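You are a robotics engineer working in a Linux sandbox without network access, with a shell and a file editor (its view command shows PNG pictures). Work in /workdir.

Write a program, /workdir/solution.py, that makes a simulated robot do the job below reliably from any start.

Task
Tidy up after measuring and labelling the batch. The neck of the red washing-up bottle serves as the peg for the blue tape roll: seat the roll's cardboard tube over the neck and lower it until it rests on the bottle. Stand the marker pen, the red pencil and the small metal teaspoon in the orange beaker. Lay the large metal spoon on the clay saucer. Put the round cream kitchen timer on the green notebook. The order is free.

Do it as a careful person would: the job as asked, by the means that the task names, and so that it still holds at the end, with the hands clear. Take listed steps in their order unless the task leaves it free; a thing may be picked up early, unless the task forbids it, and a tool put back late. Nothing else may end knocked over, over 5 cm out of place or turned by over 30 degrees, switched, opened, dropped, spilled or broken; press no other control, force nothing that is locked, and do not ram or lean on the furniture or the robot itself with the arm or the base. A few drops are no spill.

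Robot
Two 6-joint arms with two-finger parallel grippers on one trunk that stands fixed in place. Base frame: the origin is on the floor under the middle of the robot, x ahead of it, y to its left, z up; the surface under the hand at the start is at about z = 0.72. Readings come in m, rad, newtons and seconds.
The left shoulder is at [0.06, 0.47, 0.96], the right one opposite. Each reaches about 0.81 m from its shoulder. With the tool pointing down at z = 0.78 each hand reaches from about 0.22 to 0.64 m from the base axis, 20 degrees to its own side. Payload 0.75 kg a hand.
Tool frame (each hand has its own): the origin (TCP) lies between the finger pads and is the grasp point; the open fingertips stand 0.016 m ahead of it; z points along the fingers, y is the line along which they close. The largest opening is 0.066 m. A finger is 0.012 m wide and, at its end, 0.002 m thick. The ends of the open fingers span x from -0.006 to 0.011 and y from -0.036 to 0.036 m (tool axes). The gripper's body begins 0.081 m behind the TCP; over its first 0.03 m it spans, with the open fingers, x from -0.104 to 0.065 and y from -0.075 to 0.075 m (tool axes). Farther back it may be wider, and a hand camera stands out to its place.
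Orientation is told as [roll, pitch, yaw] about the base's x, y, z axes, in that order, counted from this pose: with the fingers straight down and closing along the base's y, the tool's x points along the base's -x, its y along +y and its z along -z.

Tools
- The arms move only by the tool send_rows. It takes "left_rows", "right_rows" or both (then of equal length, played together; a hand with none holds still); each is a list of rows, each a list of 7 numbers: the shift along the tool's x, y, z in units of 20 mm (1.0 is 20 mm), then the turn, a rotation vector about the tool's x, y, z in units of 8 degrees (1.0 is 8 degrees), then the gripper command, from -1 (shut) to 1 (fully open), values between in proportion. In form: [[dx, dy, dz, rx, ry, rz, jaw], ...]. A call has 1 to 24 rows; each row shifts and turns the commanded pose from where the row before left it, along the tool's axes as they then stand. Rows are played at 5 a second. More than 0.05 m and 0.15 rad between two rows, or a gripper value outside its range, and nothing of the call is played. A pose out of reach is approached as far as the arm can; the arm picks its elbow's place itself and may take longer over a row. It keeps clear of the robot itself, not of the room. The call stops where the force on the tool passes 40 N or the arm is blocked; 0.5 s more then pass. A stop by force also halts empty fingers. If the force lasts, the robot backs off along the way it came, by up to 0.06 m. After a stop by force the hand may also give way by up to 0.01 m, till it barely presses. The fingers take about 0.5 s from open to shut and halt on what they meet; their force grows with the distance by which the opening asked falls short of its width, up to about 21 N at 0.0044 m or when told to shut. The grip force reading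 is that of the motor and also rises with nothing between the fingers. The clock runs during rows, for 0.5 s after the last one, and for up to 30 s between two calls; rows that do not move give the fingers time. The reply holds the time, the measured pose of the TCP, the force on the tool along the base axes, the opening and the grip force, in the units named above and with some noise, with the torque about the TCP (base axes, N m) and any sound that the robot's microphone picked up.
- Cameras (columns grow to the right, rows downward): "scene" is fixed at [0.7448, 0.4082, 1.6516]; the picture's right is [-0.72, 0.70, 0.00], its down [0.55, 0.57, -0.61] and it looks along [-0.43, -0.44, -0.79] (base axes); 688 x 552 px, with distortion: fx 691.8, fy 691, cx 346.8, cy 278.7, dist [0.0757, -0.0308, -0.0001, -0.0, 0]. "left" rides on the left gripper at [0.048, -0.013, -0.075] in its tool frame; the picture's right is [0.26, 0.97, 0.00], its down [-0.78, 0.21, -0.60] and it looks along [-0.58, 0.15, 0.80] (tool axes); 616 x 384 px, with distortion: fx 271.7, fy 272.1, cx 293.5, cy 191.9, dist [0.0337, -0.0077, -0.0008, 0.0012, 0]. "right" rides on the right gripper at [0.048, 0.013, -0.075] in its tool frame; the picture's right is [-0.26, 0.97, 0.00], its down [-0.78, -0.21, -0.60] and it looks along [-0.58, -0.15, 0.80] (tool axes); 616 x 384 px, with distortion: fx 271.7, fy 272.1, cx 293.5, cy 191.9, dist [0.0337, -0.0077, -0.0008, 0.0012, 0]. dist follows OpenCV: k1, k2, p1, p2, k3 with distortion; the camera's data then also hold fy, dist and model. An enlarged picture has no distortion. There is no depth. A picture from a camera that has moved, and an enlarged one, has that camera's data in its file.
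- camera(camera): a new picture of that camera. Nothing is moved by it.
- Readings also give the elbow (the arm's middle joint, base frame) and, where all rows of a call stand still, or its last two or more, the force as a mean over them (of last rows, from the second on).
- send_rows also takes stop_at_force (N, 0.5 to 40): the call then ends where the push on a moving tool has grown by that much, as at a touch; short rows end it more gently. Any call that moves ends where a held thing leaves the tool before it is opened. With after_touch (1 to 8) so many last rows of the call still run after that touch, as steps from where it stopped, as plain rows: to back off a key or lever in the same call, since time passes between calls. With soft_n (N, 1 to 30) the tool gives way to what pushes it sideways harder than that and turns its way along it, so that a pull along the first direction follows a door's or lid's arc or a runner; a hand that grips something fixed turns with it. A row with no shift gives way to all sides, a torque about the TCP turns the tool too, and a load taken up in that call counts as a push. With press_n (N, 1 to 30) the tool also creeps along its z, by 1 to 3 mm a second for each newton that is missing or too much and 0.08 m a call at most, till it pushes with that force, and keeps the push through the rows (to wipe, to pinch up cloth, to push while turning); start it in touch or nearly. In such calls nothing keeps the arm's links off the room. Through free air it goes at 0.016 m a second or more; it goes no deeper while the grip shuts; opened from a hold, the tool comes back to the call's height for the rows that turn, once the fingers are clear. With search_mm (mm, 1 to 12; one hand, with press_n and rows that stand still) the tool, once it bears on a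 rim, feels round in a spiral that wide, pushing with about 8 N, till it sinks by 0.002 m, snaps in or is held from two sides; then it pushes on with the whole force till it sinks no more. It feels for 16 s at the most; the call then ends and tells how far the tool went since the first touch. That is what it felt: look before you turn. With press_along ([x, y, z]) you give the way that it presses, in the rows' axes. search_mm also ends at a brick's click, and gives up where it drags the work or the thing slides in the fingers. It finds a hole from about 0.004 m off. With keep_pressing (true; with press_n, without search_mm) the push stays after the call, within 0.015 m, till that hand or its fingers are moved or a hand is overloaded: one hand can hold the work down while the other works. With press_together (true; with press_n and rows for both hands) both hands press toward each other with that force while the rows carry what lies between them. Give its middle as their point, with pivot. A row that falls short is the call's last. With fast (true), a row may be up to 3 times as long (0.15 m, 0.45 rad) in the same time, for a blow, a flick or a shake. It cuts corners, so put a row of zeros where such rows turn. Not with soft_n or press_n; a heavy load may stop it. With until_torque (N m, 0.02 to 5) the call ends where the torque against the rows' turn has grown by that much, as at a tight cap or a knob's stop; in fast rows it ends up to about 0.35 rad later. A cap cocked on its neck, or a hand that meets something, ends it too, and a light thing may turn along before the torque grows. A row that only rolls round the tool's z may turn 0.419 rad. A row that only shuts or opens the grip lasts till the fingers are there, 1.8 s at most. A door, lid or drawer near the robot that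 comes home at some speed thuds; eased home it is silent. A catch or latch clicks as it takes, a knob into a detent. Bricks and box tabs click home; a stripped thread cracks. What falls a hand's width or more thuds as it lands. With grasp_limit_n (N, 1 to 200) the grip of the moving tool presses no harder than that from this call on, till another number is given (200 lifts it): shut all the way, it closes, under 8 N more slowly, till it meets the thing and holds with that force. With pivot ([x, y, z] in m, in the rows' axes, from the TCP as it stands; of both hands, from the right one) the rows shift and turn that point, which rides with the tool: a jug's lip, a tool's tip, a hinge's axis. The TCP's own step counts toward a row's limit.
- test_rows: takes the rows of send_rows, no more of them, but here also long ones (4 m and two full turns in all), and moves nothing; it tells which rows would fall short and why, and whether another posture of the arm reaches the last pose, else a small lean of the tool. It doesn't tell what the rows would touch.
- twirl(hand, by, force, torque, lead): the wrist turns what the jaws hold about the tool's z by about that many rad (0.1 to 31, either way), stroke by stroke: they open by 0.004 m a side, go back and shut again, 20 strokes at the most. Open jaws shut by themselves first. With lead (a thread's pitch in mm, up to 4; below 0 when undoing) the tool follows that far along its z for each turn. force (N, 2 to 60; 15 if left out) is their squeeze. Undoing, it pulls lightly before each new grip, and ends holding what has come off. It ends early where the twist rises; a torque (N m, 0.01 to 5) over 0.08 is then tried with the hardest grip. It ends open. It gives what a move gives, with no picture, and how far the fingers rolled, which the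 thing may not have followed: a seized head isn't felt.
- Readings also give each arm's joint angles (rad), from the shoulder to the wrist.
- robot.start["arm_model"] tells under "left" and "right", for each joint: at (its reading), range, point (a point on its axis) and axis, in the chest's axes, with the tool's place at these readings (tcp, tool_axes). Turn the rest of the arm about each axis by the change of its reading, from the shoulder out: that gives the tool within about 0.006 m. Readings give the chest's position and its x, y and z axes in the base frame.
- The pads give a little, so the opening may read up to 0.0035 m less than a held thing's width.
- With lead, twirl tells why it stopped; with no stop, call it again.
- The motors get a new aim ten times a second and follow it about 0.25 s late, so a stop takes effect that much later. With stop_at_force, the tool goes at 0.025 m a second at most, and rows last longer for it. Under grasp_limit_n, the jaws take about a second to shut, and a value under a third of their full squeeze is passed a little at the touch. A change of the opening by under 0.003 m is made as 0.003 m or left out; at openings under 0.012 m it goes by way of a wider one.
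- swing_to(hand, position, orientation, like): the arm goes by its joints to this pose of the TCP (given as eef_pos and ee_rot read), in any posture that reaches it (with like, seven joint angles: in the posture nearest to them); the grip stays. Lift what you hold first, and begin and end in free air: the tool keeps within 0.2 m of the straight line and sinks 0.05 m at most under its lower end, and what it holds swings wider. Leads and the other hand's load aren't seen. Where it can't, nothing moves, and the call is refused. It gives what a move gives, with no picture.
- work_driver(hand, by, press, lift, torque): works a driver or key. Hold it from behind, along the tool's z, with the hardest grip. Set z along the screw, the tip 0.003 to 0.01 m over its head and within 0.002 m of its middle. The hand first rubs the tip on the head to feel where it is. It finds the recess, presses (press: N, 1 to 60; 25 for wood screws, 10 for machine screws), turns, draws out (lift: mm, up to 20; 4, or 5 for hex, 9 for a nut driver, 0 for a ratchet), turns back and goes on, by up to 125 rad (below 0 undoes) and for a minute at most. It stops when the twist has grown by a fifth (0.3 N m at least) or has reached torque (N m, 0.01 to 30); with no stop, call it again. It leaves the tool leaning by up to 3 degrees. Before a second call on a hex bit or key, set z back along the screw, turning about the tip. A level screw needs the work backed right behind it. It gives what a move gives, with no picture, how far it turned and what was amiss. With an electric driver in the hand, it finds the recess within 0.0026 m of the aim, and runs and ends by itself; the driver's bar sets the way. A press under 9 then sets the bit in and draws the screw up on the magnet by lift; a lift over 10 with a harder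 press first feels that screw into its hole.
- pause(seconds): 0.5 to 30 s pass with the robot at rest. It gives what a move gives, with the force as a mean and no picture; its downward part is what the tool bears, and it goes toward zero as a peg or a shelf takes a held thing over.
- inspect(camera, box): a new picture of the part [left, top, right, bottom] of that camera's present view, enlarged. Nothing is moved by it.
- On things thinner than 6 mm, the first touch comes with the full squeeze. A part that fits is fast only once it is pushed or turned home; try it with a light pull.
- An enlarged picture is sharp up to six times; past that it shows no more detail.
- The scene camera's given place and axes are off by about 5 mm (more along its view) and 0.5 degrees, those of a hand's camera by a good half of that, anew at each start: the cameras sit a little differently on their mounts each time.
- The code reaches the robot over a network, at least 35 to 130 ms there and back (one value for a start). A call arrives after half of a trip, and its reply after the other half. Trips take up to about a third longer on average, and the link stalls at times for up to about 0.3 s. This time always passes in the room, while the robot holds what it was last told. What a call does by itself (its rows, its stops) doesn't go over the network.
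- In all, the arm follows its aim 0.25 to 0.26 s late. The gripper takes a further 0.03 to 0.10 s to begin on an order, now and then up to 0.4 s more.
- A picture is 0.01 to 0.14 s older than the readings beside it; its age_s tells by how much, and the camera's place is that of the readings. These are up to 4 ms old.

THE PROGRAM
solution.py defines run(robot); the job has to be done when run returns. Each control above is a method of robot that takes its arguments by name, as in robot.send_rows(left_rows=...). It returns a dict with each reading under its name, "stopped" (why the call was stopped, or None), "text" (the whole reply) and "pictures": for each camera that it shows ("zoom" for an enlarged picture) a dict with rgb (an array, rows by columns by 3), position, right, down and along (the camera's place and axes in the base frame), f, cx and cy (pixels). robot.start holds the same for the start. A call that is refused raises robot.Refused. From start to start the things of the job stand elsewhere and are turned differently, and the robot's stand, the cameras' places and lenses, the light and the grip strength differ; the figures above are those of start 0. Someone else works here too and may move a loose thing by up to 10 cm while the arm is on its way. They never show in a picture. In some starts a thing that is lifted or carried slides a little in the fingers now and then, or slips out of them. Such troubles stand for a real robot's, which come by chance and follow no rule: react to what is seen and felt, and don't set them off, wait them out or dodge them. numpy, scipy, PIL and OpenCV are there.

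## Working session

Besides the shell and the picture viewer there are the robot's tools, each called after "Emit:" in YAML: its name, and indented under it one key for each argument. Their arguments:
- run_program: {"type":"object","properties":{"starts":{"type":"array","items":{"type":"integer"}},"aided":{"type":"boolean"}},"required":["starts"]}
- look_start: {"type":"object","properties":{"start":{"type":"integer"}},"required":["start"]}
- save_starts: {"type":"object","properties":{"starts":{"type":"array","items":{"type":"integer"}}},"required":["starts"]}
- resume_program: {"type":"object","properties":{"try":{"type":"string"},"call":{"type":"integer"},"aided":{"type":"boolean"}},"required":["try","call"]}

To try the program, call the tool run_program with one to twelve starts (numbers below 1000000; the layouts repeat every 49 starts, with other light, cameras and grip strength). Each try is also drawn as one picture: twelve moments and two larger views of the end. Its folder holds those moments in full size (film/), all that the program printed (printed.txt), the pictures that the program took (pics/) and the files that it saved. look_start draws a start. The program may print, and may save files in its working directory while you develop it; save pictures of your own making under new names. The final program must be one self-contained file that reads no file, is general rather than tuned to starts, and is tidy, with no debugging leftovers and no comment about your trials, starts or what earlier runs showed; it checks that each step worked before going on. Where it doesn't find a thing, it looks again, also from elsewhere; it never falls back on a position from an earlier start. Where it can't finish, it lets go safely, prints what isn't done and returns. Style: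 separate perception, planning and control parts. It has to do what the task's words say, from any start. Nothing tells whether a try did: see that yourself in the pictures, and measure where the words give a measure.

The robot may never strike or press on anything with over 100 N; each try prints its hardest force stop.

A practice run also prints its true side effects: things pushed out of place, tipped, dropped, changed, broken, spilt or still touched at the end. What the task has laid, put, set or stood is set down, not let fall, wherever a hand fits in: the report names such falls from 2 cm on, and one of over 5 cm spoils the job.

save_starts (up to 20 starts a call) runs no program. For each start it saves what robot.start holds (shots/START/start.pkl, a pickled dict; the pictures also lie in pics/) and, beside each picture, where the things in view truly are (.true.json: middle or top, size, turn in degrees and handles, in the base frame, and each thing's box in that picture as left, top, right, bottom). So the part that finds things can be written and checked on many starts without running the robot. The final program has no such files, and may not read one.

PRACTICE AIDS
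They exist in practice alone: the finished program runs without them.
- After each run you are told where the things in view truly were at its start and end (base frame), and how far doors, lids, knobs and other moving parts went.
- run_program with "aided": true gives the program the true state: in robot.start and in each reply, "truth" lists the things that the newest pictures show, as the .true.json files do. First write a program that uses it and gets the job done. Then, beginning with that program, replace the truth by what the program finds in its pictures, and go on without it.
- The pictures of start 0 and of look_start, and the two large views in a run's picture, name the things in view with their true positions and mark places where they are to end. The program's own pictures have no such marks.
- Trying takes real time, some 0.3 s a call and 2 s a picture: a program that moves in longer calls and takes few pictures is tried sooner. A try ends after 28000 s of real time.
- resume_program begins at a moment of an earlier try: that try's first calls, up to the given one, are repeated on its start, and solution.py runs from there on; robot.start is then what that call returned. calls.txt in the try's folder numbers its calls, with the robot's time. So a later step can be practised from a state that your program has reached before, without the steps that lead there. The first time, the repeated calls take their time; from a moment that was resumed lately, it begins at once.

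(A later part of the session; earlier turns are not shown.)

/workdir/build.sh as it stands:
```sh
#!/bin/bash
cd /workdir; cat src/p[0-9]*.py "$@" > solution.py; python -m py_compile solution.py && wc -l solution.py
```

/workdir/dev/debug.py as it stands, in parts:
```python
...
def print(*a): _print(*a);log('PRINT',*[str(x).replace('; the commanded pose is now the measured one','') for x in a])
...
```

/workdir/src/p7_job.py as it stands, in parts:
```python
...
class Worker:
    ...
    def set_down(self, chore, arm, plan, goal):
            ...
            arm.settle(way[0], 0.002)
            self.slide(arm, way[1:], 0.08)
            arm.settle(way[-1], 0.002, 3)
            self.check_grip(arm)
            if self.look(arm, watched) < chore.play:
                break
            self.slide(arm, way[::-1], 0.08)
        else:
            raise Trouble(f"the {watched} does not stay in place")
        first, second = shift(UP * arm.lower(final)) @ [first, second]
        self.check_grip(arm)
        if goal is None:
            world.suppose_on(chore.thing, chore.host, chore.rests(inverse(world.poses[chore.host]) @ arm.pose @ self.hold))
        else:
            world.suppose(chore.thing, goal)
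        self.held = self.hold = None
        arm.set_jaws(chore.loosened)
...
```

Emit:
run_program:
  starts: [57,102,120,99,147,148,149,150]
  aided: true

```text
start 57: the program ran to its end; ended at 603 s after 408 calls; force stops 0; side effects: none; picture: runs/049_start57/film.png
truly, at the start (base frame, m): kitchen timer middle [0.472, -0.186, 0.737], turned -175.0 degrees; notebook middle [0.345, -0.325, 0.726], turned -88.0 degrees; spoon middle [0.26, 0.18, 0.729], turned -90.0 degrees; plant saucer middle [0.376, 0.35, 0.734], turned 89.0 degrees; marker pen middle [0.367, 0.074, 0.729], turned -10.0 degrees; orange beaker middle [0.552, 0.028, 0.778], turned -1.0 degrees; pencil middle [0.372, -0.073, 0.724], turned 93.0 degrees; teaspoon middle [0.474, -0.092, 0.727], turned 155.0 degrees; masking tape middle [0.4, 0.173, 0.732], turned -179.0 degrees; washing-up liquid middle [0.5, 0.183, 0.832], turned 90.0 degrees; dial middle [0.472, -0.186, 0.768], turned to 0.0 degrees (shut 0.0, open 355.0)
truly, at the end (base frame, m): kitchen timer middle [0.349, -0.321, 0.75], turned 128.0 degrees; notebook middle [0.345, -0.325, 0.726], turned -88.0 degrees; spoon middle [0.343, 0.325, 0.746], turned 39.0 degrees; plant saucer middle [0.376, 0.35, 0.734], turned 89.0 degrees; marker pen middle [0.57, 0.03, 0.791], turned -6.0 degrees; orange beaker middle [0.553, 0.029, 0.778], turned -1.0 degrees; pencil middle [0.555, 0.018, 0.801], turned -68.0 degrees; teaspoon middle [0.563, 0.037, 0.788], turned -136.0 degrees; masking tape middle [0.499, 0.184, 0.86], turned 167.0 degrees; washing-up liquid middle [0.5, 0.183, 0.832], turned 89.0 degrees; dial middle [0.349, -0.321, 0.781], turned to 0.1 degrees (shut 0.0, open 355.0)
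truly, parts that move: dial turns from 0 (shut) to 355 (open) degrees: 0 at the start, 0 to 0.1 on the way, 0.1 at the end
the right arm was stopped: stopped in row 5 (right hand): the held thing left the tool; the commanded pose is now the measured one

start 102: the program ran to its end; ended at 648 s after 444 calls; force stops 0; side effects: none; picture: runs/049_start102/film.png
truly, at the start (base frame, m): kitchen timer middle [0.545, -0.234, 0.737], turned 29.0 degrees; notebook middle [0.363, -0.487, 0.726], turned -143.0 degrees; spoon middle [0.238, 0.041, 0.729], turned -68.0 degrees; plant saucer middle [0.428, 0.263, 0.734], turned 177.0 degrees; marker pen middle [0.446, -0.051, 0.729], turned -112.0 degrees; orange beaker middle [0.574, -0.027, 0.778], turned 64.0 degrees; pencil middle [0.309, -0.183, 0.724], turned 170.0 degrees; teaspoon middle [0.298, -0.262, 0.727], turned -18.0 degrees; masking tape middle [0.41, 0.115, 0.732], turned 0.0 degrees; washing-up liquid middle [0.632, 0.099, 0.832], turned -28.0 degrees
truly, at the end (base frame, m): kitchen timer middle [0.363, -0.487, 0.75], turned -100.0 degrees; notebook middle [0.363, -0.487, 0.726], turned -143.0 degrees; spoon middle [0.416, 0.301, 0.746], turned -81.0 degrees; plant saucer middle [0.428, 0.263, 0.734], turned 177.0 degrees; marker pen middle [0.581, -0.037, 0.788], turned 7.0 degrees; orange beaker middle [0.575, -0.027, 0.778], turned 64.0 degrees; pencil middle [0.583, -0.019, 0.804], turned 147.0 degrees; teaspoon middle [0.589, -0.019, 0.789], turned -143.0 degrees; masking tape middle [0.632, 0.102, 0.859], turned -76.0 degrees; washing-up liquid middle [0.633, 0.098, 0.832], turned -28.0 degrees; dial middle [0.363, -0.487, 0.781], turned to 0.1 degrees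 (shut 0.0, open 355.0)
truly, parts that move: dial turns from 0 (shut) to 355 (open) degrees: 0 at the start, 0 to 0.1 on the way, 0.1 at the end
the spoon is not where it was
the left arm was stopped: stopped in row 6 (left hand): the held thing left the tool; the commanded pose is now the measured one
the saucer does not stay in place

start 120: the program ran to its end; ended at 613 s after 406 calls; force stops 0; side effects: none; picture: runs/049_start120/film.png
truly, at the start (base frame, m): kitchen timer middle [0.514, -0.236, 0.737], turned 29.0 degrees; notebook middle [0.362, -0.472, 0.726], turned -71.0 degrees; spoon middle [0.246, 0.141, 0.729], turned -77.0 degrees; plant saucer middle [0.501, 0.259, 0.734], turned 97.0 degrees; marker pen middle [0.247, -0.056, 0.729], turned -16.0 degrees; orange beaker middle [0.67, -0.076, 0.778], turned 134.0 degrees; pencil middle [0.38, -0.12, 0.724], turned 0.0 degrees; teaspoon middle [0.311, -0.169, 0.727], turned -16.0 degrees; masking tape middle [0.421, 0.054, 0.732], turned 169.0 degrees; washing-up liquid middle [0.54, -0.045, 0.832], turned -83.0 degrees; dial middle [0.514, -0.236, 0.768], turned to 0.0 degrees (shut 0.0, open 355.0); white bottle cap middle [0.731, -0.307, 1.099], turned -46.0 degrees
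truly, at the end (base frame, m): kitchen timer middle [0.367, -0.473, 0.75], turned -54.0 degrees; notebook middle [0.362, -0.472, 0.726], turned -71.0 degrees; spoon middle [0.464, 0.274, 0.746], turned -20.0 degrees; plant saucer middle [0.501, 0.259, 0.734], turned 97.0 degrees; marker pen middle [0.67, -0.086, 0.787], turned -155.0 degrees; orange beaker middle [0.67, -0.075, 0.778], turned 134.0 degrees; pencil middle [0.669, -0.077, 0.803], turned 52.0 degrees; teaspoon middle [0.67, -0.063, 0.787], turned -111.0 degrees; masking tape middle [0.542, -0.044, 0.86], turned -133.0 degrees; washing-up liquid middle [0.54, -0.045, 0.832], turned -83.0 degrees; dial middle [0.367, -0.473, 0.781], turned to 0.0 degrees (shut 0.0, open 355.0)
truly, parts that move: dial turns from 0 (shut) to 355 (open) degrees: 0 at the start, 0 to 0 on the way, 0 at the end
the spoon is not where it was

start 99: the program ran to its end; ended at 514 s after 377 calls; force stops 0; side effects: none; picture: runs/049_start99/film.png
truly, at the start (base frame, m): kitchen timer middle [0.533, -0.183, 0.737], turned 143.0 degrees; notebook middle [0.307, -0.311, 0.726], turned -62.0 degrees; spoon middle [0.237, 0.1, 0.729], turned -78.0 degrees; plant saucer middle [0.42, 0.34, 0.734], turned -90.0 degrees; marker pen middle [0.418, 0.051, 0.729], turned 11.0 degrees; orange beaker middle [0.579, 0.025, 0.778], turned 36.0 degrees; pencil middle [0.366, -0.04, 0.724], turned 7.0 degrees; teaspoon middle [0.322, -0.116, 0.727], turned 15.0 degrees; masking tape middle [0.383, 0.179, 0.732], turned -11.0 degrees; washing-up liquid middle [0.591, 0.235, 0.832], turned -136.0 degrees; dial middle [0.533, -0.183, 0.768], turned to 0.0 degrees (shut 0.0, open 355.0)
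truly, at the end (base frame, m): kitchen timer middle [0.308, -0.313, 0.75], turned 85.0 degrees; notebook middle [0.307, -0.311, 0.726], turned -62.0 degrees; spoon middle [0.378, 0.354, 0.746], turned -15.0 degrees; plant saucer middle [0.42, 0.34, 0.734], turned -90.0 degrees; marker pen middle [0.591, 0.05, 0.791], turned -173.0 degrees; orange beaker middle [0.58, 0.025, 0.778], turned 36.0 degrees; pencil middle [0.596, 0.025, 0.799], turned 27.0 degrees; teaspoon middle [0.595, 0.032, 0.789], turned -144.0 degrees; masking tape middle [0.59, 0.235, 0.858], turned -38.0 degrees; washing-up liquid middle [0.592, 0.237, 0.832], turned -137.0 degrees; dial middle [0.308, -0.313, 0.781], turned to 0.0 degrees (shut 0.0, open 355.0)
truly, parts that move: dial turns from 0 (shut) to 355 (open) degrees: 0 at the start, 0 to 0 on the way, 0 at the end

start 147: the program ran to its end; ended at 477 s after 334 calls; force stops 0; side effects: none; picture: runs/049_start147/film.png
truly, at the start (base frame, m): kitchen timer middle [0.396, -0.296, 0.737], turned 14.0 degrees; notebook middle [0.363, -0.448, 0.726], turned -98.0 degrees; spoon middle [0.273, 0.081, 0.729], turned 95.0 degrees; plant saucer middle [0.42, 0.24, 0.734], turned -90.0 degrees; marker pen middle [0.369, -0.088, 0.729], turned -144.0 degrees; orange beaker middle [0.55, -0.12, 0.778], turned -90.0 degrees; pencil middle [0.479, -0.114, 0.724], turned -87.0 degrees; teaspoon middle [0.379, -0.212, 0.727], turned 165.0 degrees; masking tape middle [0.393, 0.06, 0.732], turned -103.0 degrees; washing-up liquid middle [0.597, -0.007, 0.832], turned -125.0 degrees; dial middle [0.396, -0.296, 0.768], turned to 0.0 degrees (shut 0.0, open 355.0)
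truly, at the end (base frame, m): kitchen timer middle [0.371, -0.46, 0.75], turned 16.0 degrees; notebook middle [0.363, -0.448, 0.726], turned -98.0 degrees; spoon middle [0.421, 0.2, 0.746], turned 95.0 degrees; plant saucer middle [0.42, 0.24, 0.734], turned -90.0 degrees; marker pen middle [0.555, -0.133, 0.787], turned -7.0 degrees; orange beaker middle [0.551, -0.12, 0.778], turned -90.0 degrees; pencil middle [0.54, -0.132, 0.799], turned -105.0 degrees; teaspoon middle [0.563, -0.113, 0.788], turned -142.0 degrees; masking tape middle [0.595, -0.01, 0.858], turned -139.0 degrees; washing-up liquid middle [0.596, -0.007, 0.833], turned -128.0 degrees; dial middle [0.371, -0.46, 0.781], turned to 0.0 degrees (shut 0.0, open 355.0)
truly, parts that move: dial turns from 0 (shut) to 355 (open) degrees: 0 at the start, 0 to 0 on the way, 0 at the end

start 148: the program ran to its end; ended at 492 s after 366 calls; force stops 0; side effects: none; picture: runs/049_start148/film.png
truly, at the start (base frame, m): kitchen timer middle [0.533, -0.183, 0.737], turned 143.0 degrees; notebook middle [0.307, -0.311, 0.726], turned -62.0 degrees; spoon middle [0.237, 0.1, 0.729], turned -78.0 degrees; plant saucer middle [0.42, 0.34, 0.734], turned -90.0 degrees; marker pen middle [0.418, 0.051, 0.729], turned 10.0 degrees; orange beaker middle [0.579, 0.025, 0.778], turned 36.0 degrees; pencil middle [0.366, -0.04, 0.724], turned 7.0 degrees; teaspoon middle [0.322, -0.116, 0.727], turned 15.0 degrees; masking tape middle [0.383, 0.179, 0.732], turned -11.0 degrees; washing-up liquid middle [0.591, 0.235, 0.832], turned -136.0 degrees; dial middle [0.533, -0.183, 0.768], turned to 0.0 degrees (shut 0.0, open 355.0)
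truly, at the end (base frame, m): kitchen timer middle [0.312, -0.31, 0.75], turned -152.0 degrees; notebook middle [0.307, -0.311, 0.726], turned -62.0 degrees; spoon middle [0.422, 0.38, 0.746], turned -91.0 degrees; plant saucer middle [0.42, 0.34, 0.734], turned -90.0 degrees; marker pen middle [0.565, 0.041, 0.79], turned 7.0 degrees; orange beaker middle [0.579, 0.025, 0.778], turned 36.0 degrees; pencil middle [0.569, 0.009, 0.799], turned 14.0 degrees; teaspoon middle [0.589, 0.033, 0.787], turned -144.0 degrees; masking tape middle [0.59, 0.232, 0.858], turned -37.0 degrees; washing-up liquid middle [0.591, 0.235, 0.832], turned -136.0 degrees; dial middle [0.312, -0.31, 0.781], turned to 0.0 degrees (shut 0.0, open 355.0)
truly, parts that move: dial turns from 0 (shut) to 355 (open) degrees: 0 at the start, 0 to 0 on the way, 0 at the end

start 149: the program ran to its end; ended at 772 s after 567 calls; force stops 0; side effects: none; picture: runs/049_start149/film.png
truly, at the start (base frame, m): kitchen timer middle [0.453, -0.201, 0.737], turned -83.0 degrees; notebook middle [0.283, -0.271, 0.726], turned -84.0 degrees; spoon middle [0.212, 0.207, 0.729], turned 71.0 degrees; plant saucer middle [0.423, 0.303, 0.734], turned -5.0 degrees; marker pen middle [0.33, 0.01, 0.729], turned 0.0 degrees; orange beaker middle [0.5, -0.07, 0.778], turned -90.0 degrees; pencil middle [0.318, -0.03, 0.724], turned -178.0 degrees; teaspoon middle [0.358, -0.097, 0.727], turned -154.0 degrees; masking tape middle [0.358, 0.12, 0.732], turned -116.0 degrees; washing-up liquid middle [0.573, 0.044, 0.832], turned 133.0 degrees; dial middle [0.453, -0.201, 0.768], turned to 0.0 degrees (shut 0.0, open 355.0)
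truly, at the end (base frame, m): kitchen timer middle [0.285, -0.271, 0.75], turned -138.0 degrees; notebook middle [0.283, -0.271, 0.726], turned -84.0 degrees; spoon middle [0.399, 0.328, 0.747], turned -54.0 degrees; plant saucer middle [0.423, 0.303, 0.734], turned -5.0 degrees; marker pen middle [0.513, -0.077, 0.788], turned 6.0 degrees; orange beaker middle [0.507, -0.066, 0.778], turned -90.0 degrees; pencil middle [0.497, -0.078, 0.799], turned -104.0 degrees; teaspoon middle [0.518, -0.058, 0.788], turned -144.0 degrees; masking tape middle [0.573, 0.043, 0.861], turned -152.0 degrees; washing-up liquid middle [0.573, 0.044, 0.832], turned 133.0 degrees; dial middle [0.285, -0.271, 0.781], turned to 0.9 degrees (shut 0.0, open 355.0)
truly, parts that move: dial turns from 0 (shut) to 355 (open) degrees: 0 at the start, 0 to 2.5 on the way, 0.9 at the end
the right arm was stopped: stopped in row 6 (right hand): the held thing left the tool; the commanded pose is now the measured one
the timer slid in the fingers and was stood back
the timer slid in the fingers and was stood back
the right arm was stopped: stopped in row 6 (right hand): the held thing left the tool; the commanded pose is now the measured one

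start 150: the program ran to its end; ended at 626 s after 476 calls; force stops 0; side effects: none; picture: runs/049_start150/film.png
truly, at the start (base frame, m): kitchen timer middle [0.512, -0.241, 0.737], turned -168.0 degrees; notebook middle [0.342, -0.315, 0.726], turned 95.0 degrees; spoon middle [0.248, 0.056, 0.729], turned 88.0 degrees; plant saucer middle [0.42, 0.24, 0.734], turned -90.0 degrees; marker pen middle [0.357, 0.002, 0.729], turned 6.0 degrees; orange beaker middle [0.618, -0.088, 0.778], turned 99.0 degrees; pencil middle [0.34, -0.092, 0.724], turned -15.0 degrees; teaspoon middle [0.38, -0.2, 0.727], turned 0.0 degrees; masking tape middle [0.37, 0.1, 0.732], turned -90.0 degrees; washing-up liquid middle [0.566, 0.087, 0.832], turned -141.0 degrees; dial middle [0.512, -0.241, 0.768], turned to 0.0 degrees (shut 0.0, open 355.0)
truly, at the end (base frame, m): kitchen timer middle [0.343, -0.311, 0.75], turned -109.0 degrees; notebook middle [0.342, -0.315, 0.726], turned 95.0 degrees; spoon middle [0.417, 0.2, 0.746], turned 75.0 degrees; plant saucer middle [0.42, 0.24, 0.734], turned -90.0 degrees; marker pen middle [0.627, -0.094, 0.787], turned -168.0 degrees; orange beaker middle [0.619, -0.088, 0.778], turned 99.0 degrees; pencil middle [0.629, -0.078, 0.801], turned 4.0 degrees; teaspoon middle [0.633, -0.078, 0.789], turned -155.0 degrees; masking tape middle [0.567, 0.087, 0.861], turned -98.0 degrees; washing-up liquid middle [0.567, 0.087, 0.833], turned -140.0 degrees; dial middle [0.343, -0.311, 0.781], turned to 0.1 degrees (shut 0.0, open 355.0)
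truly, parts that move: dial turns from 0 (shut) to 355 (open) degrees: 0 at the start, 0 to 0.1 on the way, 0.1 at the end
the timer is not where it was
the left arm was stopped: stopped in row 6 (left hand): the held thing left the tool; the commanded pose is now the measured one
```

```bash
cd /workdir/runs; grep -H likeness 049*/log.txt; cat 049_start149/log.txt | cut -c1-200 | head -90
```

```text
049_start102/log.txt: 241    likeness 0.93 true 541,-231,65 yaw 29.0 tilt 1
049_start120/log.txt: 265    likeness 0.79 true 516,-234,66 yaw 29.0 tilt 0
049_start147/log.txt: 268    likeness 0.71 true 396,-293,67 yaw 13.0 tilt 1
049_start148/log.txt: 257    likeness 0.87 true 529,-185,61 yaw 142.0 tilt 1
049_start149/log.txt: 323    likeness -0.05 true 463,-223,30 yaw -62.0 tilt 1
049_start149/log.txt: 406    likeness 0.11 true 468,-221,58 yaw -67.0 tilt 1
049_start149/log.txt: 459    likeness 0.77 true 470,-222,63 yaw -67.0 tilt 1
049_start150/log.txt: 345    likeness 0.90 true 499,-279,64 yaw -167.0 tilt 0
049_start57/log.txt: 254    likeness 0.76 true 473,-184,65 yaw -174.0 tilt 0
049_start99/log.txt: 276    likeness 0.68 true 531,-185,63 yaw 143.0 tilt 0
  91    retake right moved -0,0,-0
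 204 PLAN timer  right 0.3 [0.31 0.62 0.45]
 230    shut call 77 w 61.2 tcp 454,-203,27
 234 PRINT the right arm was stopped: stopped in row 6 (right hand): the held thing left the tool
 238    retake right moved -0,-0,-1
 249   #4 track timer here 0.29/0.5 other 0.83 by 25 at 461,-223,0 yaw 0 moved 24.7  true 462,-223,17 yaw -65.0 tilt 0
 287   #5 refine timer s 0.86/2.4 at 462,-223,0 yaw 0 moved 0.6  
 289 PLAN timer  right 0.3 [0.3  0.64 0.38]
 307   #7 track timer here 0.60/1.3 other 0.60 by 2 at 461,-223,0 yaw 0 moved 0.0  
 317    shut call 123 w 60.8 tcp 465,-226,27
 323    likeness -0.05 true 463,-223,30 yaw -62.0 tilt 1
 331    lower 1/6 1/4 7/11 14/18 miss 5,2,35
 331 PRINT the timer slid in the fingers and was stood back
 343   #8 track timer here 0.48/0.6 other 0.80 by 7 at 468,-221,0 yaw 0 moved 6.8  true 469,-220,17 yaw -62.0 tilt 0
 379   #9 refine timer s 0.84/2.3 at 468,-219,0 yaw 0 moved 1.5  
 381 PLAN timer  right 0.3 [0.24 0.62 0.69]
 389   #10 track timer here 0.70/1.3 other 0.71 by 2 at 468,-219,0 yaw 0 moved 0.3  
 395   #11 track timer here 0.54/1.3 other 0.57 by 1 at 468,-219,0 yaw 0 moved 0.1  
 401    shut call 174 w 61.2 tcp 469,-223,28
 406    likeness 0.11 true 468,-221,58 yaw -67.0 tilt 1
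 418    lower 2/4 3/5 1/6 2/4 1/2 2/6 6/10 miss 3,1,6
 418 PRINT the timer slid in the fingers and was stood back
 431   #12 track timer here 0.59/0.6 other 0.80 by 3 at 468,-219,0 yaw 0 moved 0.0  
 432 PLAN timer  right 0.3 [0.9  0.52 0.44]
 455    shut call 214 w 61.2 tcp 464,-214,24
 459    likeness 0.77 true 470,-222,63 yaw -67.0 tilt 1
 459    take call 217 w 61.2 true 470,-222,63 yaw -67.0 tilt 1 
 467   #15 in hand 0.97 resid 1,-5,1 tilt+0 -> shift 3,-0,4 swing 3 resid 1,-1,2 tilt-1
 482    lower -1/4 -1/5 -1/5 -1/4 -1/4 -1/4 0/8 miss -0,0,0
 486    set_down call 236 w  true 285,-271,30 yaw -138.0 tilt 0 thought 284,-270,43
 495   #17 confirm timer 0.83 at 284,-269,13 yaw 95 moved 0.4  
 497 PLAN tape  left 1.3 [0.53 0.05 0.01]
 523    shut call 260 w 17.5 tcp 368,76,25
 526    take call 261 w 17.5 true 356,120,63 yaw -113.0 tilt 0 
 538   #20 in hand 0.95 resid -2,-0,0 tilt+0 -> shift 1,-1,-1 swing -1 resid -0,-0,-0 tilt-1
 556    lower 0/4 1/5 0/4 -0/5 miss 0,-0,-0
 560    set_down call 279 w  true 573,43,141 yaw -152.0 tilt 2 thought 573,44,140
 579   #22 confirm tape 0 tilt 2 0.82 at 573,43,128 yaw 136 moved 0.9  
 584 PLAN spoon  left 4.7 [0.15 0.95 1.  ]
 596   #23 track spoon here 0.92/0.9 other 0.93 by 2 at 212,210,0 yaw 71 moved 0.4  
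 605   #24 track spoon here 0.78/0.5 other 0.64 by 197 at 212,209,0 yaw 71 moved 0.4  
 612    shut call 311 w 1.6 tcp 214,205,21
 615    take call 312 w 2.0 true 213,207,63 yaw 59.0 tilt 55 
 616 PLAN spoon  left 1.0 [0.56 0.37 0.8 ]
 627   #25 in hand 0.92 resid -2,-0,2 tilt-4 -> shift 2,-0,-2 swing -8 resid -0,1,0 tilt-3
 627   #25 track saucer here 0.88/0.9 other 0.89 by 1 at 424,304,0 yaw 0 moved 0.3  
 631   #26 in hand 0.92 resid -1,1,1 tilt-2 -> shift 0,-1,2 swing 0 resid 1,-1,2 tilt-2
 632   #26 track saucer here 0.89/0.8 other 0.89 by 1 at 424,304,0 yaw 0 moved 0.3  
 639   #27 track saucer here 0.88/0.8 other 0.90 by 1 at 424,304,0 yaw 0 moved 0.3  
 647    lower -1/7 -1/8 -0/9 2/9 3/14 miss 1,-4,3
 653    set_down call 334 w  true 399,328,27 yaw -54.0 tilt 17 thought 397,334,23
 667   #28 confirm spoon 0.73 at 394,336,15 yaw -49 moved 3.8  
 670 PLAN teaspoon  right 2.3 [0.28 0.42 0.02]
 698    shut call 365 w 8.2 tcp 406,-72,17
 701    take call 366 w 8.2 true 359,-95,57 yaw -152.0 tilt 2 
 715   #31 in hand 0.97 resid 3,3,3 tilt+4 -> shift 0,-0,3 swing -3 resid 1,1,4 tilt+1
 715   #31 track beaker here 0.96/0.5 other 0.96 by 0 at 499,-69,0 yaw 0 moved 0.3  
 726   #32 track beaker here 0.92/0.7 other 0.91 by 0 at 499,-69,0 yaw 0 moved 0.2  
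 733    lower -2/5 0/7 -1/6 0/6 miss 1,-1,0
 736    set_down call 386 w  true 511,-60,68 yaw -141.0 tilt 67 thought 508,-61,68
 744   #33 track beaker here 0.98/0.6 other 0.98 by 1 at 499,-69,0 yaw 0 moved 0.0  
 745   #33 track notebook here 0.97/1.0 other 0.97 by 1 at 284,-270,0 yaw 95 moved 0.0  
 750 PLAN marker  right 2.2 [0.55 0.63 0.27]
 755    retake right moved -0,-1,-2
 771    shut call 411 w 15.6 tcp 279,14,22
 774 PRINT the right arm was stopped: stopped in row 6 (right hand): the held thing left the tool
 777    retake right moved -0,-1,-2
 788   #36 track beaker here 0.99/0.6 other 0.99 by 1 at 499,-69,0 yaw 0 moved 0.0  
 788   #36 track notebook here 0.97/1.0 other 0.98 by 1 at 284,-270,0 yaw 95 moved 0.0  
 789   #36 track marker here 0.44/0.6 other 0.86 by 4 at 330,12,0 yaw -1 moved 0.0  
 789   #36 confirm teaspoon s 0.78/0.6 at 330,30,0 yaw 2 moved 226.4  true 511,-60,68 yaw -141.0 tilt 67
 821   #37 refine marker s 0.80/1.2 at 328,16,0 yaw -1 moved 4.0  true 328,13,9 yaw -1.0 tilt 0
 824 PLAN marker  right 2.3 [0.55 1.   0.23]
 846    shut call 457 w 17.5 tcp 381,10,25
 848    take call 458 w 16.8 true 327,12,58 yaw 0.0 tilt 15 
 860   #40 in hand 0.95 resid -3,-2,-0 tilt+2
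 870   #41 track beaker here 0.37/0.5 other 0.86 by 4 at 503,-68,0 yaw 0 moved 4.1  true 507,-66,58 yaw -90.0 tilt 0
 878    lower 1/4 1/5 2/6 3/6 miss 0,0,3
 881    set_down call 477 w  true 514,-77,68 yaw 5.0 tilt 68 thought 511,-72,65
 893   #42 track beaker here 0.83/0.5 other 0.91 by 4 at 503,-68,0 yaw 0 moved 0.0  
 894   #42 track teaspoon here 0.04/1.0 other 0.72 by 195 at 474,-47,0 yaw -101 moved 194.6  true 518,-56,68 yaw -144.0 tilt 69
 924   #43 refine beaker s 0.79/1.8 at 507,-65,0 yaw 0 moved 4.3  true 507,-66,58 yaw -90.0 tilt 0
 927 PLAN pencil  left 0.9 [0.46 0.51 0.39]
 949    shut call 519 w 6.2 tcp 264,-31,16
 951    take call 520 w 6.2 true 319,-29,55 yaw -177.0 tilt 0 
 962   #46 in hand 0.94 resid 0,-0,-0 tilt+1
 976    lower -1/7 -2/8 -1/7 -1/8 miss 0,-1,-1
 982    set_down call 538 w  true 497,-78,79 yaw -104.0 tilt 79 thought 488,-75,80
1027   #49 refine teaspoon s 0.39/1.8 at 519,-54,66 yaw -139 moved 102.5  true 518,-58,68 yaw -144.0 tilt 69
1027 end, calls 567 MB 566
```

```bash
cd /workdir/runs; grep -n -B12 -A25 "left the tool" 049_start102/log.txt | cut -c1-220
```

```text
16- 348    set_down call 142 w  true 632,102,139 yaw -76.0 tilt 9 thought 634,101,140
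17- 361   #11 confirm tape 0 tilt 9 0.81 at 635,104,128 yaw 156 moved 5.2  true 632,102,139 yaw -76.0 tilt 9
18- 363 PLAN spoon  left 1.6 [0.29 0.28 1.  ]
19- 376   #12 track spoon here 0.68/1.7 other 0.77 by 3 at 239,41,0 yaw -67 moved 1.8  
20- 385   #13 track spoon here 0.04/1.4 other 0.68 by 69 at 239,41,0 yaw -67 moved 0.0 DOUBT true 283,-8,9 yaw -68.0 tilt 14
21- 391   #14 track spoon here 0.05/1.4 other 0.70 by 69 at 239,41,0 yaw -67 moved 0.0 DOUBT true 283,-8,9 yaw -68.0 tilt 14
22- 391 PRINT the spoon is not where it was
23- 408   #15 track spoon here 0.07/1.0 other 0.76 by 62 at 284,-1,0 yaw -63 moved 62.3  true 283,-8,9 yaw -68.0 tilt 14
24- 445   #16 refine spoon s 0.65/3.2 at 285,-7,0 yaw -66 moved 6.7  true 283,-8,9 yaw -68.0 tilt 14
25- 447 PLAN spoon  left 0.3 [0.44 0.45 0.15]
26- 470   #18 track spoon here 0.73/2.1 other 0.75 by 2 at 285,-7,0 yaw -65 moved 0.8  
27- 478    shut call 207 w 9.9 tcp 267,37,18
28: 481 PRINT the left arm was stopped: stopped in row 6 (left hand): the held thing left the tool
29- 485    retake left moved -0,0,-2
30- 500   #19 track spoon here 0.56/1.0 other 0.75 by 11 at 275,-6,0 yaw -69 moved 10.8  true 274,-5,9 yaw -67.0 tilt 17
31- 537   #20 refine spoon s 0.75/3.5 at 275,-4,0 yaw -68 moved 2.1  
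32- 540 PLAN spoon  left 0.5 [0.34 0.43 0.17]
33- 572    shut call 255 w 9.5 tcp 261,36,18
34- 575    take call 256 w 1.7 true 278,-1,64 yaw -58.0 tilt 86 
35- 576 PLAN spoon  left 1.3 [0.04 0.09 0.18]
36- 594   #23 in hand 0.87 resid 6,-1,-4 tilt+3 -> shift -0,1,8 swing 15 resid 1,3,2 tilt+1
37- 594   #23 track saucer here 0.91/0.9 other 0.91 by 1 at 429,264,0 yaw 0 moved 0.1  
38- 602   #24 in hand 0.92 resid 7,-2,-4 tilt+3 -> shift -1,1,10 swing 10 resid 0,0,3 tilt+2
39- 602   #24 track saucer here 0.92/1.0 other 0.93 by 1 at 429,264,0 yaw 0 moved 0.0  
40- 609   #25 in hand 0.91 resid 4,-1,-0 tilt+3 -> shift 1,-0,4 swing 6 resid -0,0,2 tilt+2
41- 609   #25 track saucer here 0.90/1.0 other 0.90 by 1 at 429,265,0 yaw 0 moved 0.5  
42- 615   #26 in hand 0.79 resid 3,-0,-1 tilt+2 -> shift -2,1,5 swing 3 resid -0,-3,3 tilt+2
43- 616   #26 track saucer here 0.93/1.0 other 0.93 by 0 at 429,265,0 yaw 0 moved 0.2  
44- 645   #27 in hand 0.82 resid 13,-8,-8 tilt+5 -> shift 14,-0,13 swing 22 resid 3,5,2 tilt+2
45- 645   #27 track saucer here 0.94/1.0 other 0.93 by 1 at 428,264,0 yaw 0 moved 0.4  
46- 678   #28 in hand 0.86 resid 10,-0,-7 tilt+5 -> shift 7,-0,11 swing 19 resid -0,1,2 tilt+2
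47- 679   #28 track saucer here 0.90/1.1 other 0.91 by 1 at 429,265,0 yaw 0 moved 0.4  
48- 679 PRINT the saucer does not stay in place
49- 682 PLAN spoon  left 0.9 [1.   0.65 0.25]
50- 709   #29 in hand 0.42 resid -10,-2,-6 tilt+4
51- 726    lower -0/8 -0/8 1/10 2/10 2/9 miss -0,-0,2
52- 730    set_down call 304 w  true 416,301,26 yaw -81.0 tilt 8 thought 421,303,23
53- 742   #31 confirm spoon 0.67 at 416,301,15 yaw -81 moved 6.2  true 416,301,26 yaw -81.0 tilt 8
```

```bash
cd /workdir && cat src/p1_kin.py src/p4_space.py
```

```text
# ======================================================================================
# Robot model
# ======================================================================================

FULL_OPENING = 0.066
EMPTY = 0.0005      # jaws that shut further than this hold nothing
TIP = 0.016


class Kinematics:
    """One arm. The errors hold joint offsets, base shift and tilt, link lengths, sag and the camera's mount."""

    UPPER, FORE, TOOL = np.array([0.0595, 0.0, 0.3]), 0.3, 0.1997
    LOW = np.array([-1.9, -1.6, 0.42, -2.98, -1.7, -2.98])
    HIGH = np.array([1.9, 1.17, 2.9, 2.98, 2.1, 2.98])
    ERROR_COUNT = 23

    def __init__(self, shoulder, errors=None):
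        e = np.zeros(self.ERROR_COUNT) if errors is None else errors
        self.shoulder = np.asarray(shoulder, float)
        self.offsets = e[:6]
        self.base = pose(from_rotvec([e[9], e[10], 0]), self.shoulder + e[6:9])
        self.upper = self.UPPER * (1 + e[11] / norm(self.UPPER))
        self.fore = self.FORE + e[12]
        self.give = np.r_[0, e[13:17], 0]
        self.mount = e[17:23]

    @staticmethod
    def loads(q):
        """How hard the arm's own weight bears on each joint, in arbitrary units."""
        upper, fore = np.sin(q[..., 1] + 0.2), np.sin(q[..., 1] + q[..., 2])
        along = np.cos(q[..., 1] + q[..., 2])
        hand = fore * np.cos(q[..., 4]) + along * np.sin(q[..., 4]) * np.cos(q[..., 3])
        roll = -fore * np.sin(q[..., 4]) * np.sin(q[..., 3])
        pitch = fore * np.cos(q[..., 4]) * np.cos(q[..., 3]) + along * np.sin(q[..., 4])
        elbow = fore + 0.2 * hand
        return np.stack([0 * elbow, 1.6 * upper + elbow, elbow, roll, pitch, 0 * elbow], -1)

    def chain(self, q):
        """Elbow, wrist and tool pose for joint readings (..., 6)."""
        q = np.asarray(q, float) + self.offsets
        q = q + self.give * self.loads(q)
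        R = self.base[:3, :3] @ turn(2, q[..., 0]) @ turn(1, q[..., 1])
        elbow = self.base[:3, 3] + R @ self.upper
        R = R @ turn(1, q[..., 2])
        wrist = elbow + R[..., 2] * self.fore
        R = R @ turn(2, q[..., 3]) @ turn(1, q[..., 4]) @ turn(2, q[..., 5])
        return elbow, wrist, pose(R, wrist + R[..., 2] * self.TOOL)

    def forward(self, q):
        return self.chain(q)[2]

    def solve(self, T):
        """Both wrist postures (..., 2, 6) that reach the poses; out of reach gives an overstretched elbow."""
        T = inverse(self.base) @ T
        w = T[..., :3, 3] - T[..., :3, 2] * self.TOOL
        out, a, b = np.hypot(w[..., 0], w[..., 1]), norm(self.upper), self.fore
        stretch = (norm(w) ** 2 - a * a - b * b) / (2 * a * b)
        bend = np.arccos(np.clip(stretch, -1, 1)) - np.clip(stretch - 1, 0, 2)
        crank = np.arctan2(self.upper[0], self.upper[2])
        q0 = np.arctan2(w[..., 1], w[..., 0])
        q1 = np.arctan2(out, w[..., 2]) - np.arctan2(b * np.sin(bend), a + b * np.cos(bend)) - crank
        q2 = bend + crank
        M = np.swapaxes(turn(2, q0) @ turn(1, q1 + q2), -1, -2) @ T[..., :3, :3]
        q3, q5 = np.arctan2(M[..., 1, 2], M[..., 0, 2]), np.arctan2(M[..., 2, 1], -M[..., 2, 0])
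        q4 = np.arccos(np.clip(M[..., 2, 2], -1, 1))
        q = np.stack([np.stack([q0, q1, q2, q3, q4, q5], -1),
                      np.stack([q0, q1, q2, q3 + np.pi, -q4, q5 + np.pi], -1)], -2)
        return wrap(q - self.give * self.loads(q) - self.offsets)

    def solve_near(self, T, near):
        """The posture next to a given one that reaches the pose, counted on from it without jumps."""
        step = wrap(self.solve(T) - np.asarray(near)[..., None, :])
        best = np.abs(step).sum(-1).argmin(-1)
        return near + np.take_along_axis(step, best[..., None, None], -2)[..., 0, :]

    def margin(self, q):
        """How far the joints are from their limits (rad); below zero is out of reach."""
        return np.minimum(q - self.LOW, self.HIGH - q).min(-1)

    def jacobian(self, q):
        T = self.forward(np.vstack([q, q + 1e-4 * np.eye(6)]))
        return np.array([twist_between(T[0], B) for B in T[1:]]).T / 1e-4


def hand_balls(side, opening):
    """Balls (x, y, z, radius) in the tool frame that cover the fingers, and those for the rest of the hand."""
    fingers = []
    for back, sign in product((0.002, 0.009, 0.018, 0.029, 0.042, 0.056, 0.07), (-1, 1)):
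        radius = min(0.001 + 0.17 * back, 0.011)
        half_width = 0.0053 + 0.31 * back - radius
        y = sign * (opening / 2 + 0.085 * back + radius)
        fingers += [(0.002 + k * half_width, y, TIP - back, radius) for k in (-1, 0, 1)]
    body = [(x, y, -0.091, 0.017) for x in (-0.011, 0.011) for y in np.linspace(-0.064, 0.064, 7)]
    body += [(0.051, -0.013 if side == "left" else 0.013, -0.084, 0.016), (0.03, 0, -0.09, 0.014),
             (-0.008, 0, -0.115, 0.036), (-0.05, 0, -0.122, 0.02), (-0.075, 0, -0.12, 0.027),
             (-0.092, -0.01, -0.108, 0.021), (-0.092, 0.01, -0.108, 0.021),
             (0, 0, -0.155, 0.04), (0, 0, -0.2, 0.038)]
    return np.array(fingers), np.array(body)



# ======================================================================================
# Planning: free space and routes
# ======================================================================================

ROBOT_STAND = [prism((-0.05, 0), 0.785, 0.835, 0.002, half=(0.22, 0.63)), prism((-0.2, 0), 0.8, 1.7, 0.04)]
SELF_MARGIN = 0.005     # the robot keeps this far from its stand, by where its readings put the hand
NO_BALLS = np.zeros((0, 4))


def least_gap(prisms, balls):
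    return (distance_to(prisms, balls[..., :3]) - balls[..., 3]).min(-1, initial=0.12)


def link_balls(model, q):
    """Balls along the forearm and the upper arm."""
    elbow, wrist, _ = model.chain(q)
    share = np.array([0.15, 0.32, 0.5, 0.68, 0.85, 1.0])[:, None]
    fore = wrist[..., None, :] + share * (elbow - wrist)[..., None, :]
    upper = model.shoulder + share[1:] * (elbow - model.shoulder)[..., None, :]
    centres = np.concatenate([fore, upper], -2)
    return np.concatenate([centres, np.full(centres.shape[:-1] + (1,), 0.042)], -1)


@dataclass
class Space:
    """What one arm, with its jaws at some opening and perhaps a load, has to keep clear of."""

    side: str
    model: Kinematics
    prisms: list
    opening: float = FULL_OPENING
    load: np.ndarray = field(default_factory=lambda: NO_BALLS)

    def gap(self, balls):
        own_base = [prism(self.model.shoulder, 0.8, 1.03, 0.075)]
        return least_gap(self.prisms + ROBOT_STAND + own_base, balls)

    def clearance(self, q, at_table=False):
        """The least gap of the arm, the hand and its load. At a grasp, the fingertips and the load may be at the table."""
        fingers, body = hand_balls(self.side, self.opening)
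        balls = carried(self.model.forward(q), np.vstack([fingers, self.load, body]))
        above = balls[..., 2] - balls[..., 3] - TABLE
        above[..., :len(fingers) + len(self.load)] += 0.03 * at_table
        links = link_balls(self.model, q)
        as_read = carried(Kinematics(self.model.shoulder).forward(q), body)
        return np.min([self.gap(balls), above.min(-1), least_gap(self.prisms + ROBOT_STAND, links),
                       least_gap(ROBOT_STAND, as_read) - SELF_MARGIN], 0)

    def waypoints(self, start, goal, count):
        """Postures that might serve on a way: round both ends, straight above and behind them, and between."""
        chance = np.random.default_rng(0)
        share = np.clip(chance.uniform(-0.4, 1.4, (count, 1)), 0, 1)
        noise = chance.normal(size=(count, 6)) * [0.25, 0.25, 0.3, 0.2, 0.3, 0.15] - [0, 0.4, 0, 0, 0, 0]
        postures = [start + share * (goal - start) + chance.uniform(0.05, 1, (count, 1)) * noise]
        up, back = combinations([0, 0.03, 0.06, 0.1, 0.15, 0.2], [0, 0.04, 0.09])
        for q in (start, goal):
            postures.append(self.model.solve_near(shift(np.outer(up, UP)) @ self.model.forward(q) @ shift(np.outer(-back, UP)), q))
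        postures = np.vstack(postures)
        over_table = self.model.forward(postures)[:, 0, 3] > 0.25
        return postures[(self.model.margin(postures) > 0.02) & (over_table | (len(self.load) == 0))]

    def route(self, start, goal):
        """Corners of a short way through joint space, with a wide margin if there is room for one."""
        for margin, count in product((0.045, 0.03, 0.018, 0.008), (50, 200)):
            corners = self.route_with(start, goal, margin, count)
            if corners is not None:
                return corners
        raise Trouble(f"no free way for the {self.side} arm")

    def route_with(self, start, goal, margin, count):
        """The shortest way by the waypoints that keeps the margin, or near its ends what they have."""
        ends = np.array([start, goal])
        room, spots = self.clearance(ends) - 0.002, self.model.forward(ends)[:, :3, 3]

        def clear(q):
            away = norm(self.model.forward(q)[:, None, :3, 3] - spots)
            return self.clearance(q) >= np.minimum(margin, (room + 5 * margin * away).min(1))

        def joined(a, b):
            return clear(np.linspace(a, b, int(effort(b - a) / 0.02) + 3)).all()

        if joined(start, goal):
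            return [goal]
        nodes = self.waypoints(start, goal, count)
        nodes = np.vstack([ends, nodes[clear(nodes)]])
        lengths, tried = effort(nodes[:, None] - nodes) ** 1.2 + 0.02, {}
        for _ in range(400):
            onward, way = dijkstra(lengths, indices=1, return_predecessors=True)[1], [0]
            while way[-1] > 1 or len(way) == 1:
                way.append(onward[way[-1]])
            if way[-1] != 1:
                return None
            for leg in zip(way, way[1:]):
                tried[leg] = tried.get(leg) or joined(*nodes[list(leg)])
                lengths[leg] = lengths[leg[::-1]] = lengths[leg] * tried[leg]
            if all(tried[leg] for leg in zip(way, way[1:])):
                return nodes[way[1:]]
        return None


def effort(step):
    """Roughly how far (m) a change of the joints moves the farthest part of the hand."""
    return norm(step * np.array([0.6, 0.6, 0.45, 0.2, 0.22, 0.11]))


def line(model, q, T, step=0.01):
    """Postures that take the tool straight from posture q to pose T."""
    start = model.forward(q)
    twist = twist_between(start, T)
    count = int(max(norm(twist[3:]) / step, norm(twist[:3]) / (4 * step))) + 1
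    path = [q]
    for share in np.arange(1, count + 1) / count:
        path.append(model.solve_near(nudged(start, twist * share), path[-1]))
    return np.array(path[1:])


def lookouts(space, lens, targets, seed, count=4000):
    """Postures well clear of everything, and how sharply (0 to 1) the hand's camera sees the target points from each."""
    chance = np.random.default_rng(seed)
    outward = 1 if space.side == "left" else -1
    spots = chance.uniform([0.25, -0.15, 0.82], [0.56, 0.42, 1.02], (count, 3)) * [1, outward, 1]
    heading = bearing(spots - space.model.shoulder) + chance.normal(0, 0.9, count)
    axes = tool_axes(heading, chance.uniform(0, 1.4, count), chance.uniform(-np.pi, np.pi, count))
    q = space.model.solve(pose(axes, spots)).reshape(-1, 6)
    q = q[(space.model.margin(q) > 0.08) & (np.abs(q[:, 2] - 1.7) < 0.75) & (np.abs(q[:, 3]) < 2.0)]
    q = q[space.clearance(q) > 0.055]
    tool = space.model.forward(q)
    eye = (tool @ lens.T)[:, None, :3, 3]
    near = norm(targets[:, :2] - eye[..., :2]) < 1.8 * (eye[..., 2] - TABLE)
    return q, (lens.sees(apply(inverse(tool), targets)) & near) / (1 + (norm(targets - eye) / 0.25) ** 2)
```

View /workdir/runs/049_start149/film.png

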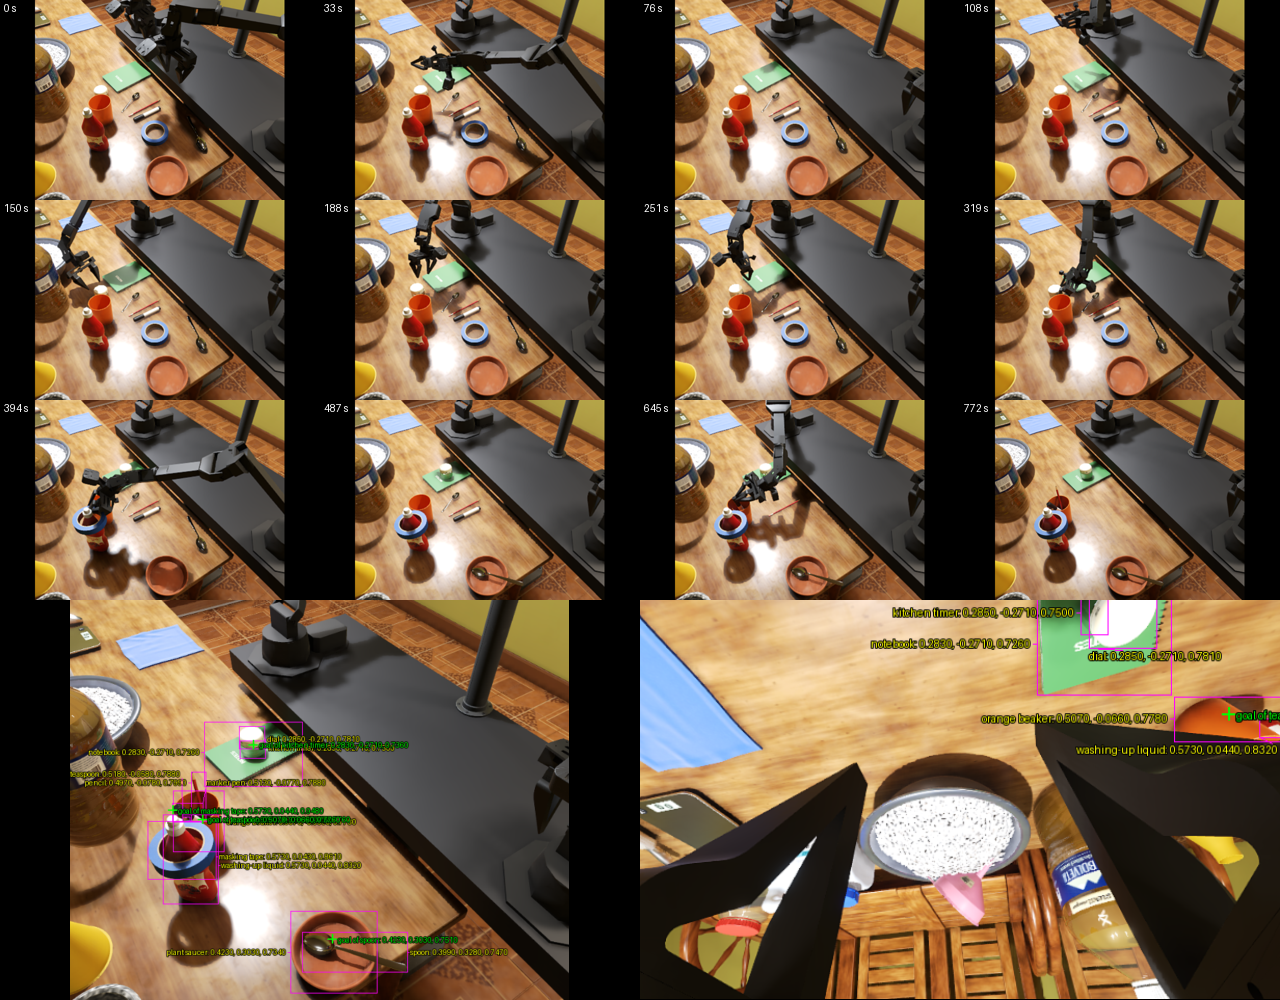

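```bash
cd /workdir && python - <<'E'
def sub(f,a,b):
    s=open(f).read();assert s.count(a)==1,(f,a,s.count(a));open(f,'w').write(s.replace(a,b))
sub('src/p7_job.py','''f"the {watched} does not stay in place"''','''f"the {chore.thing} cannot be lined up with its place"''')
E
./build.sh && cat > dev/unused.py <<'E'
import ast,collections
src=open('/workdir/solution.py').read();t=ast.parse(src)
loads=collections.Counter()
for n in ast.walk(t):
    if isinstance(n,ast.Name) and isinstance(n.ctx,ast.Load): loads[n.id]+=1
    if isinstance(n,ast.Attribute) and isinstance(n.ctx,ast.Load): loads[n.attr]+=1
for n in ast.walk(t):
    if isinstance(n,(ast.FunctionDef,ast.ClassDef)) and not loads[n.name]: print('def',n.name,n.lineno)
    if isinstance(n,ast.alias) and not loads[(n.asname or n.name)]: print('import',n.name)
    if isinstance(n,ast.Attribute) and isinstance(n.ctx,ast.Store) and not loads[n.attr]: print('attr',n.attr,n.lineno)
    if isinstance(n,ast.Name) and isinstance(n.ctx,ast.Store) and not loads[n.id] and n.id!='_': print('name',n.id,n.lineno)
    if isinstance(n,ast.FunctionDef):
        used={m.id for m in ast.walk(n) if isinstance(m,ast.Name) and isinstance(m.ctx,ast.Load)}
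        for a in n.args.args+([n.args.kwarg] if n.args.kwarg else []):
            if a.arg not in used and a.arg!='self': print('arg',n.name,a.arg)
        for m in ast.walk(n):
            if isinstance(m,ast.Name) and isinstance(m.ctx,ast.Store) and m.id not in used and m.id!='_': print('local',n.name,m.id)
L=src.split('\n');print(max(map(len,L)),sum(len(l)>125 for l in L))
for i,l in enumerate(L):
    if len(l)>125: print(i+1,len(l),l.strip()[:90])
E
python dev/unused.py; grep -n "options" solution.py; ./build.sh dev/debug.py
```

```text
2136 solution.py
def run 2130
def __init__ 200
def __init__ 307
def __init__ 466
def __init__ 561
def __init__ 993
arg retreat thing
arg settings hold
arg rests T
arg settings hold
def __init__ 1502
def __init__ 1634
def __init__ 1763
def __init__ 1836
140 25
414 126 canvas.shape[1::-1], np.zeros(canvas.shape, np.uint8), cv2.INTER_LINEAR, cv2.BORDER_TRANSP
420 128 return dict(pictures[0], rgb=np.uint8(np.ceil(np.minimum(canvas, 255, out=canvas), out=can
446 127 return (apart > 0.45 * together + 0.002)[tuple(np.int32((feet - low) / 0.001).T)], view.se
509 140 cover = cv2.fillConvexPoly(np.zeros(self.seen.shape, np.uint8), cv2.convexHull(np.ascontig
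745 127 band(z, 0.008, DARK, way, 8, crease=True), border(circle(8) * 0.008 + UP * z, UP * way, ci
747 128 flanks(np.linspace(-0.055, 0.014, 10), 0.0087, PALE), flanks(np.r_[-0.064, np.linspace(0.0
753 127 flanks(np.linspace(-0.06, 0.069, 16), 0.00375, RED), band(-0.063, 0.0035, RED, -1, 8), ban
754 126 flanks(np.linspace(-0.084, -0.079, 3), 0.0035, colour(PALE[0], RED[0])), band(-0.077, 0.00
773 135 return Shape(np.vstack(sides), spot(UP * 0.013, 0.066, 0.135, GREEN, 24), [prism((0, 0), 0
800 138 spot(UP * 0.06, 0.015, 0.042, BRIGHT, 16), flanks([0.01, 0.02, 0.03, 0.04, 0.045, 0.05], 0
810 126 [rim(0.026, 0.075, CLAY, 48), rim(0.026, 0.075, CLAY, 24, slack=0.012), rim(0.006, 0.06, D
961 137 moves = np.vstack([np.c_[np.zeros((3, 3)), axes * [[1], [0.5], [1]]], np.r_[axes[1], np.cr
964 139 swing, across, along = combinations(np.arange(-0.72, 0.73, 0.03), np.arange(-0.006, 0.007,
1035 127 self.witnesses[name] = views[:1] + [view for view in views[1:] if judge(self.shapes[name],
1139 133 best = strongest(polish(shape, open_views, T, level_moves(shape, T), 0.006) for T in self.
1216 131 postures.append(self.model.solve_near(shift(np.outer(up, UP)) @ self.model.forward(q) @ sh
1386 130 feet = early * entry[:, None] + (1 - early) * (foot + np.outer(BEAKER_FLOOR + spread(g[:, 
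1430 126 """Taken by its wall, with the fingers leaning well past the cap, and lowered over the bot
1484 126 StandStick("pencil", "beaker", 0.024, (0.003, 0.011), 0.02, 0.086, 0.00375, 0.004, (0.018,
1538 126 taking, strain = self.stroke(shift(np.stack([back, back / 2, 0 * back, UP * 0.05 + 0 * bac
1552 126 gaps = [hand.clearance(setting[chosen], at_table=self.goal is not None).min(1), hand.gap(l
1593 129 poses = pose(turn(2, chance.uniform(-np.pi, np.pi, 400)), chance.uniform([0.3, -0.25, TABL
1683 128 return self.bias + self.DROOP_BY_LOAD * loads + np.outer([1, -1], self.FRICTION + self.FRI
1691 130 if max(norm(twists[:, :3]).max() / 0.145, norm(twists[:, 3:]).max() / 0.048, np.abs(aims[1
1747 128 self.rig.call("swing_to", hand=self.side, position=T[:3, 3].tolist(), orientation=turned.t
1670:    def play(self, aims, **options):
1674:            self.rig.call("send_rows", **{f"{self.side}_rows": self.rows(part).tolist()}, **options)
1750:    def set_jaws(self, opening, **options):
1752:        self.play(np.array([self.aim] * 2), **options)
2252 solution.py
```

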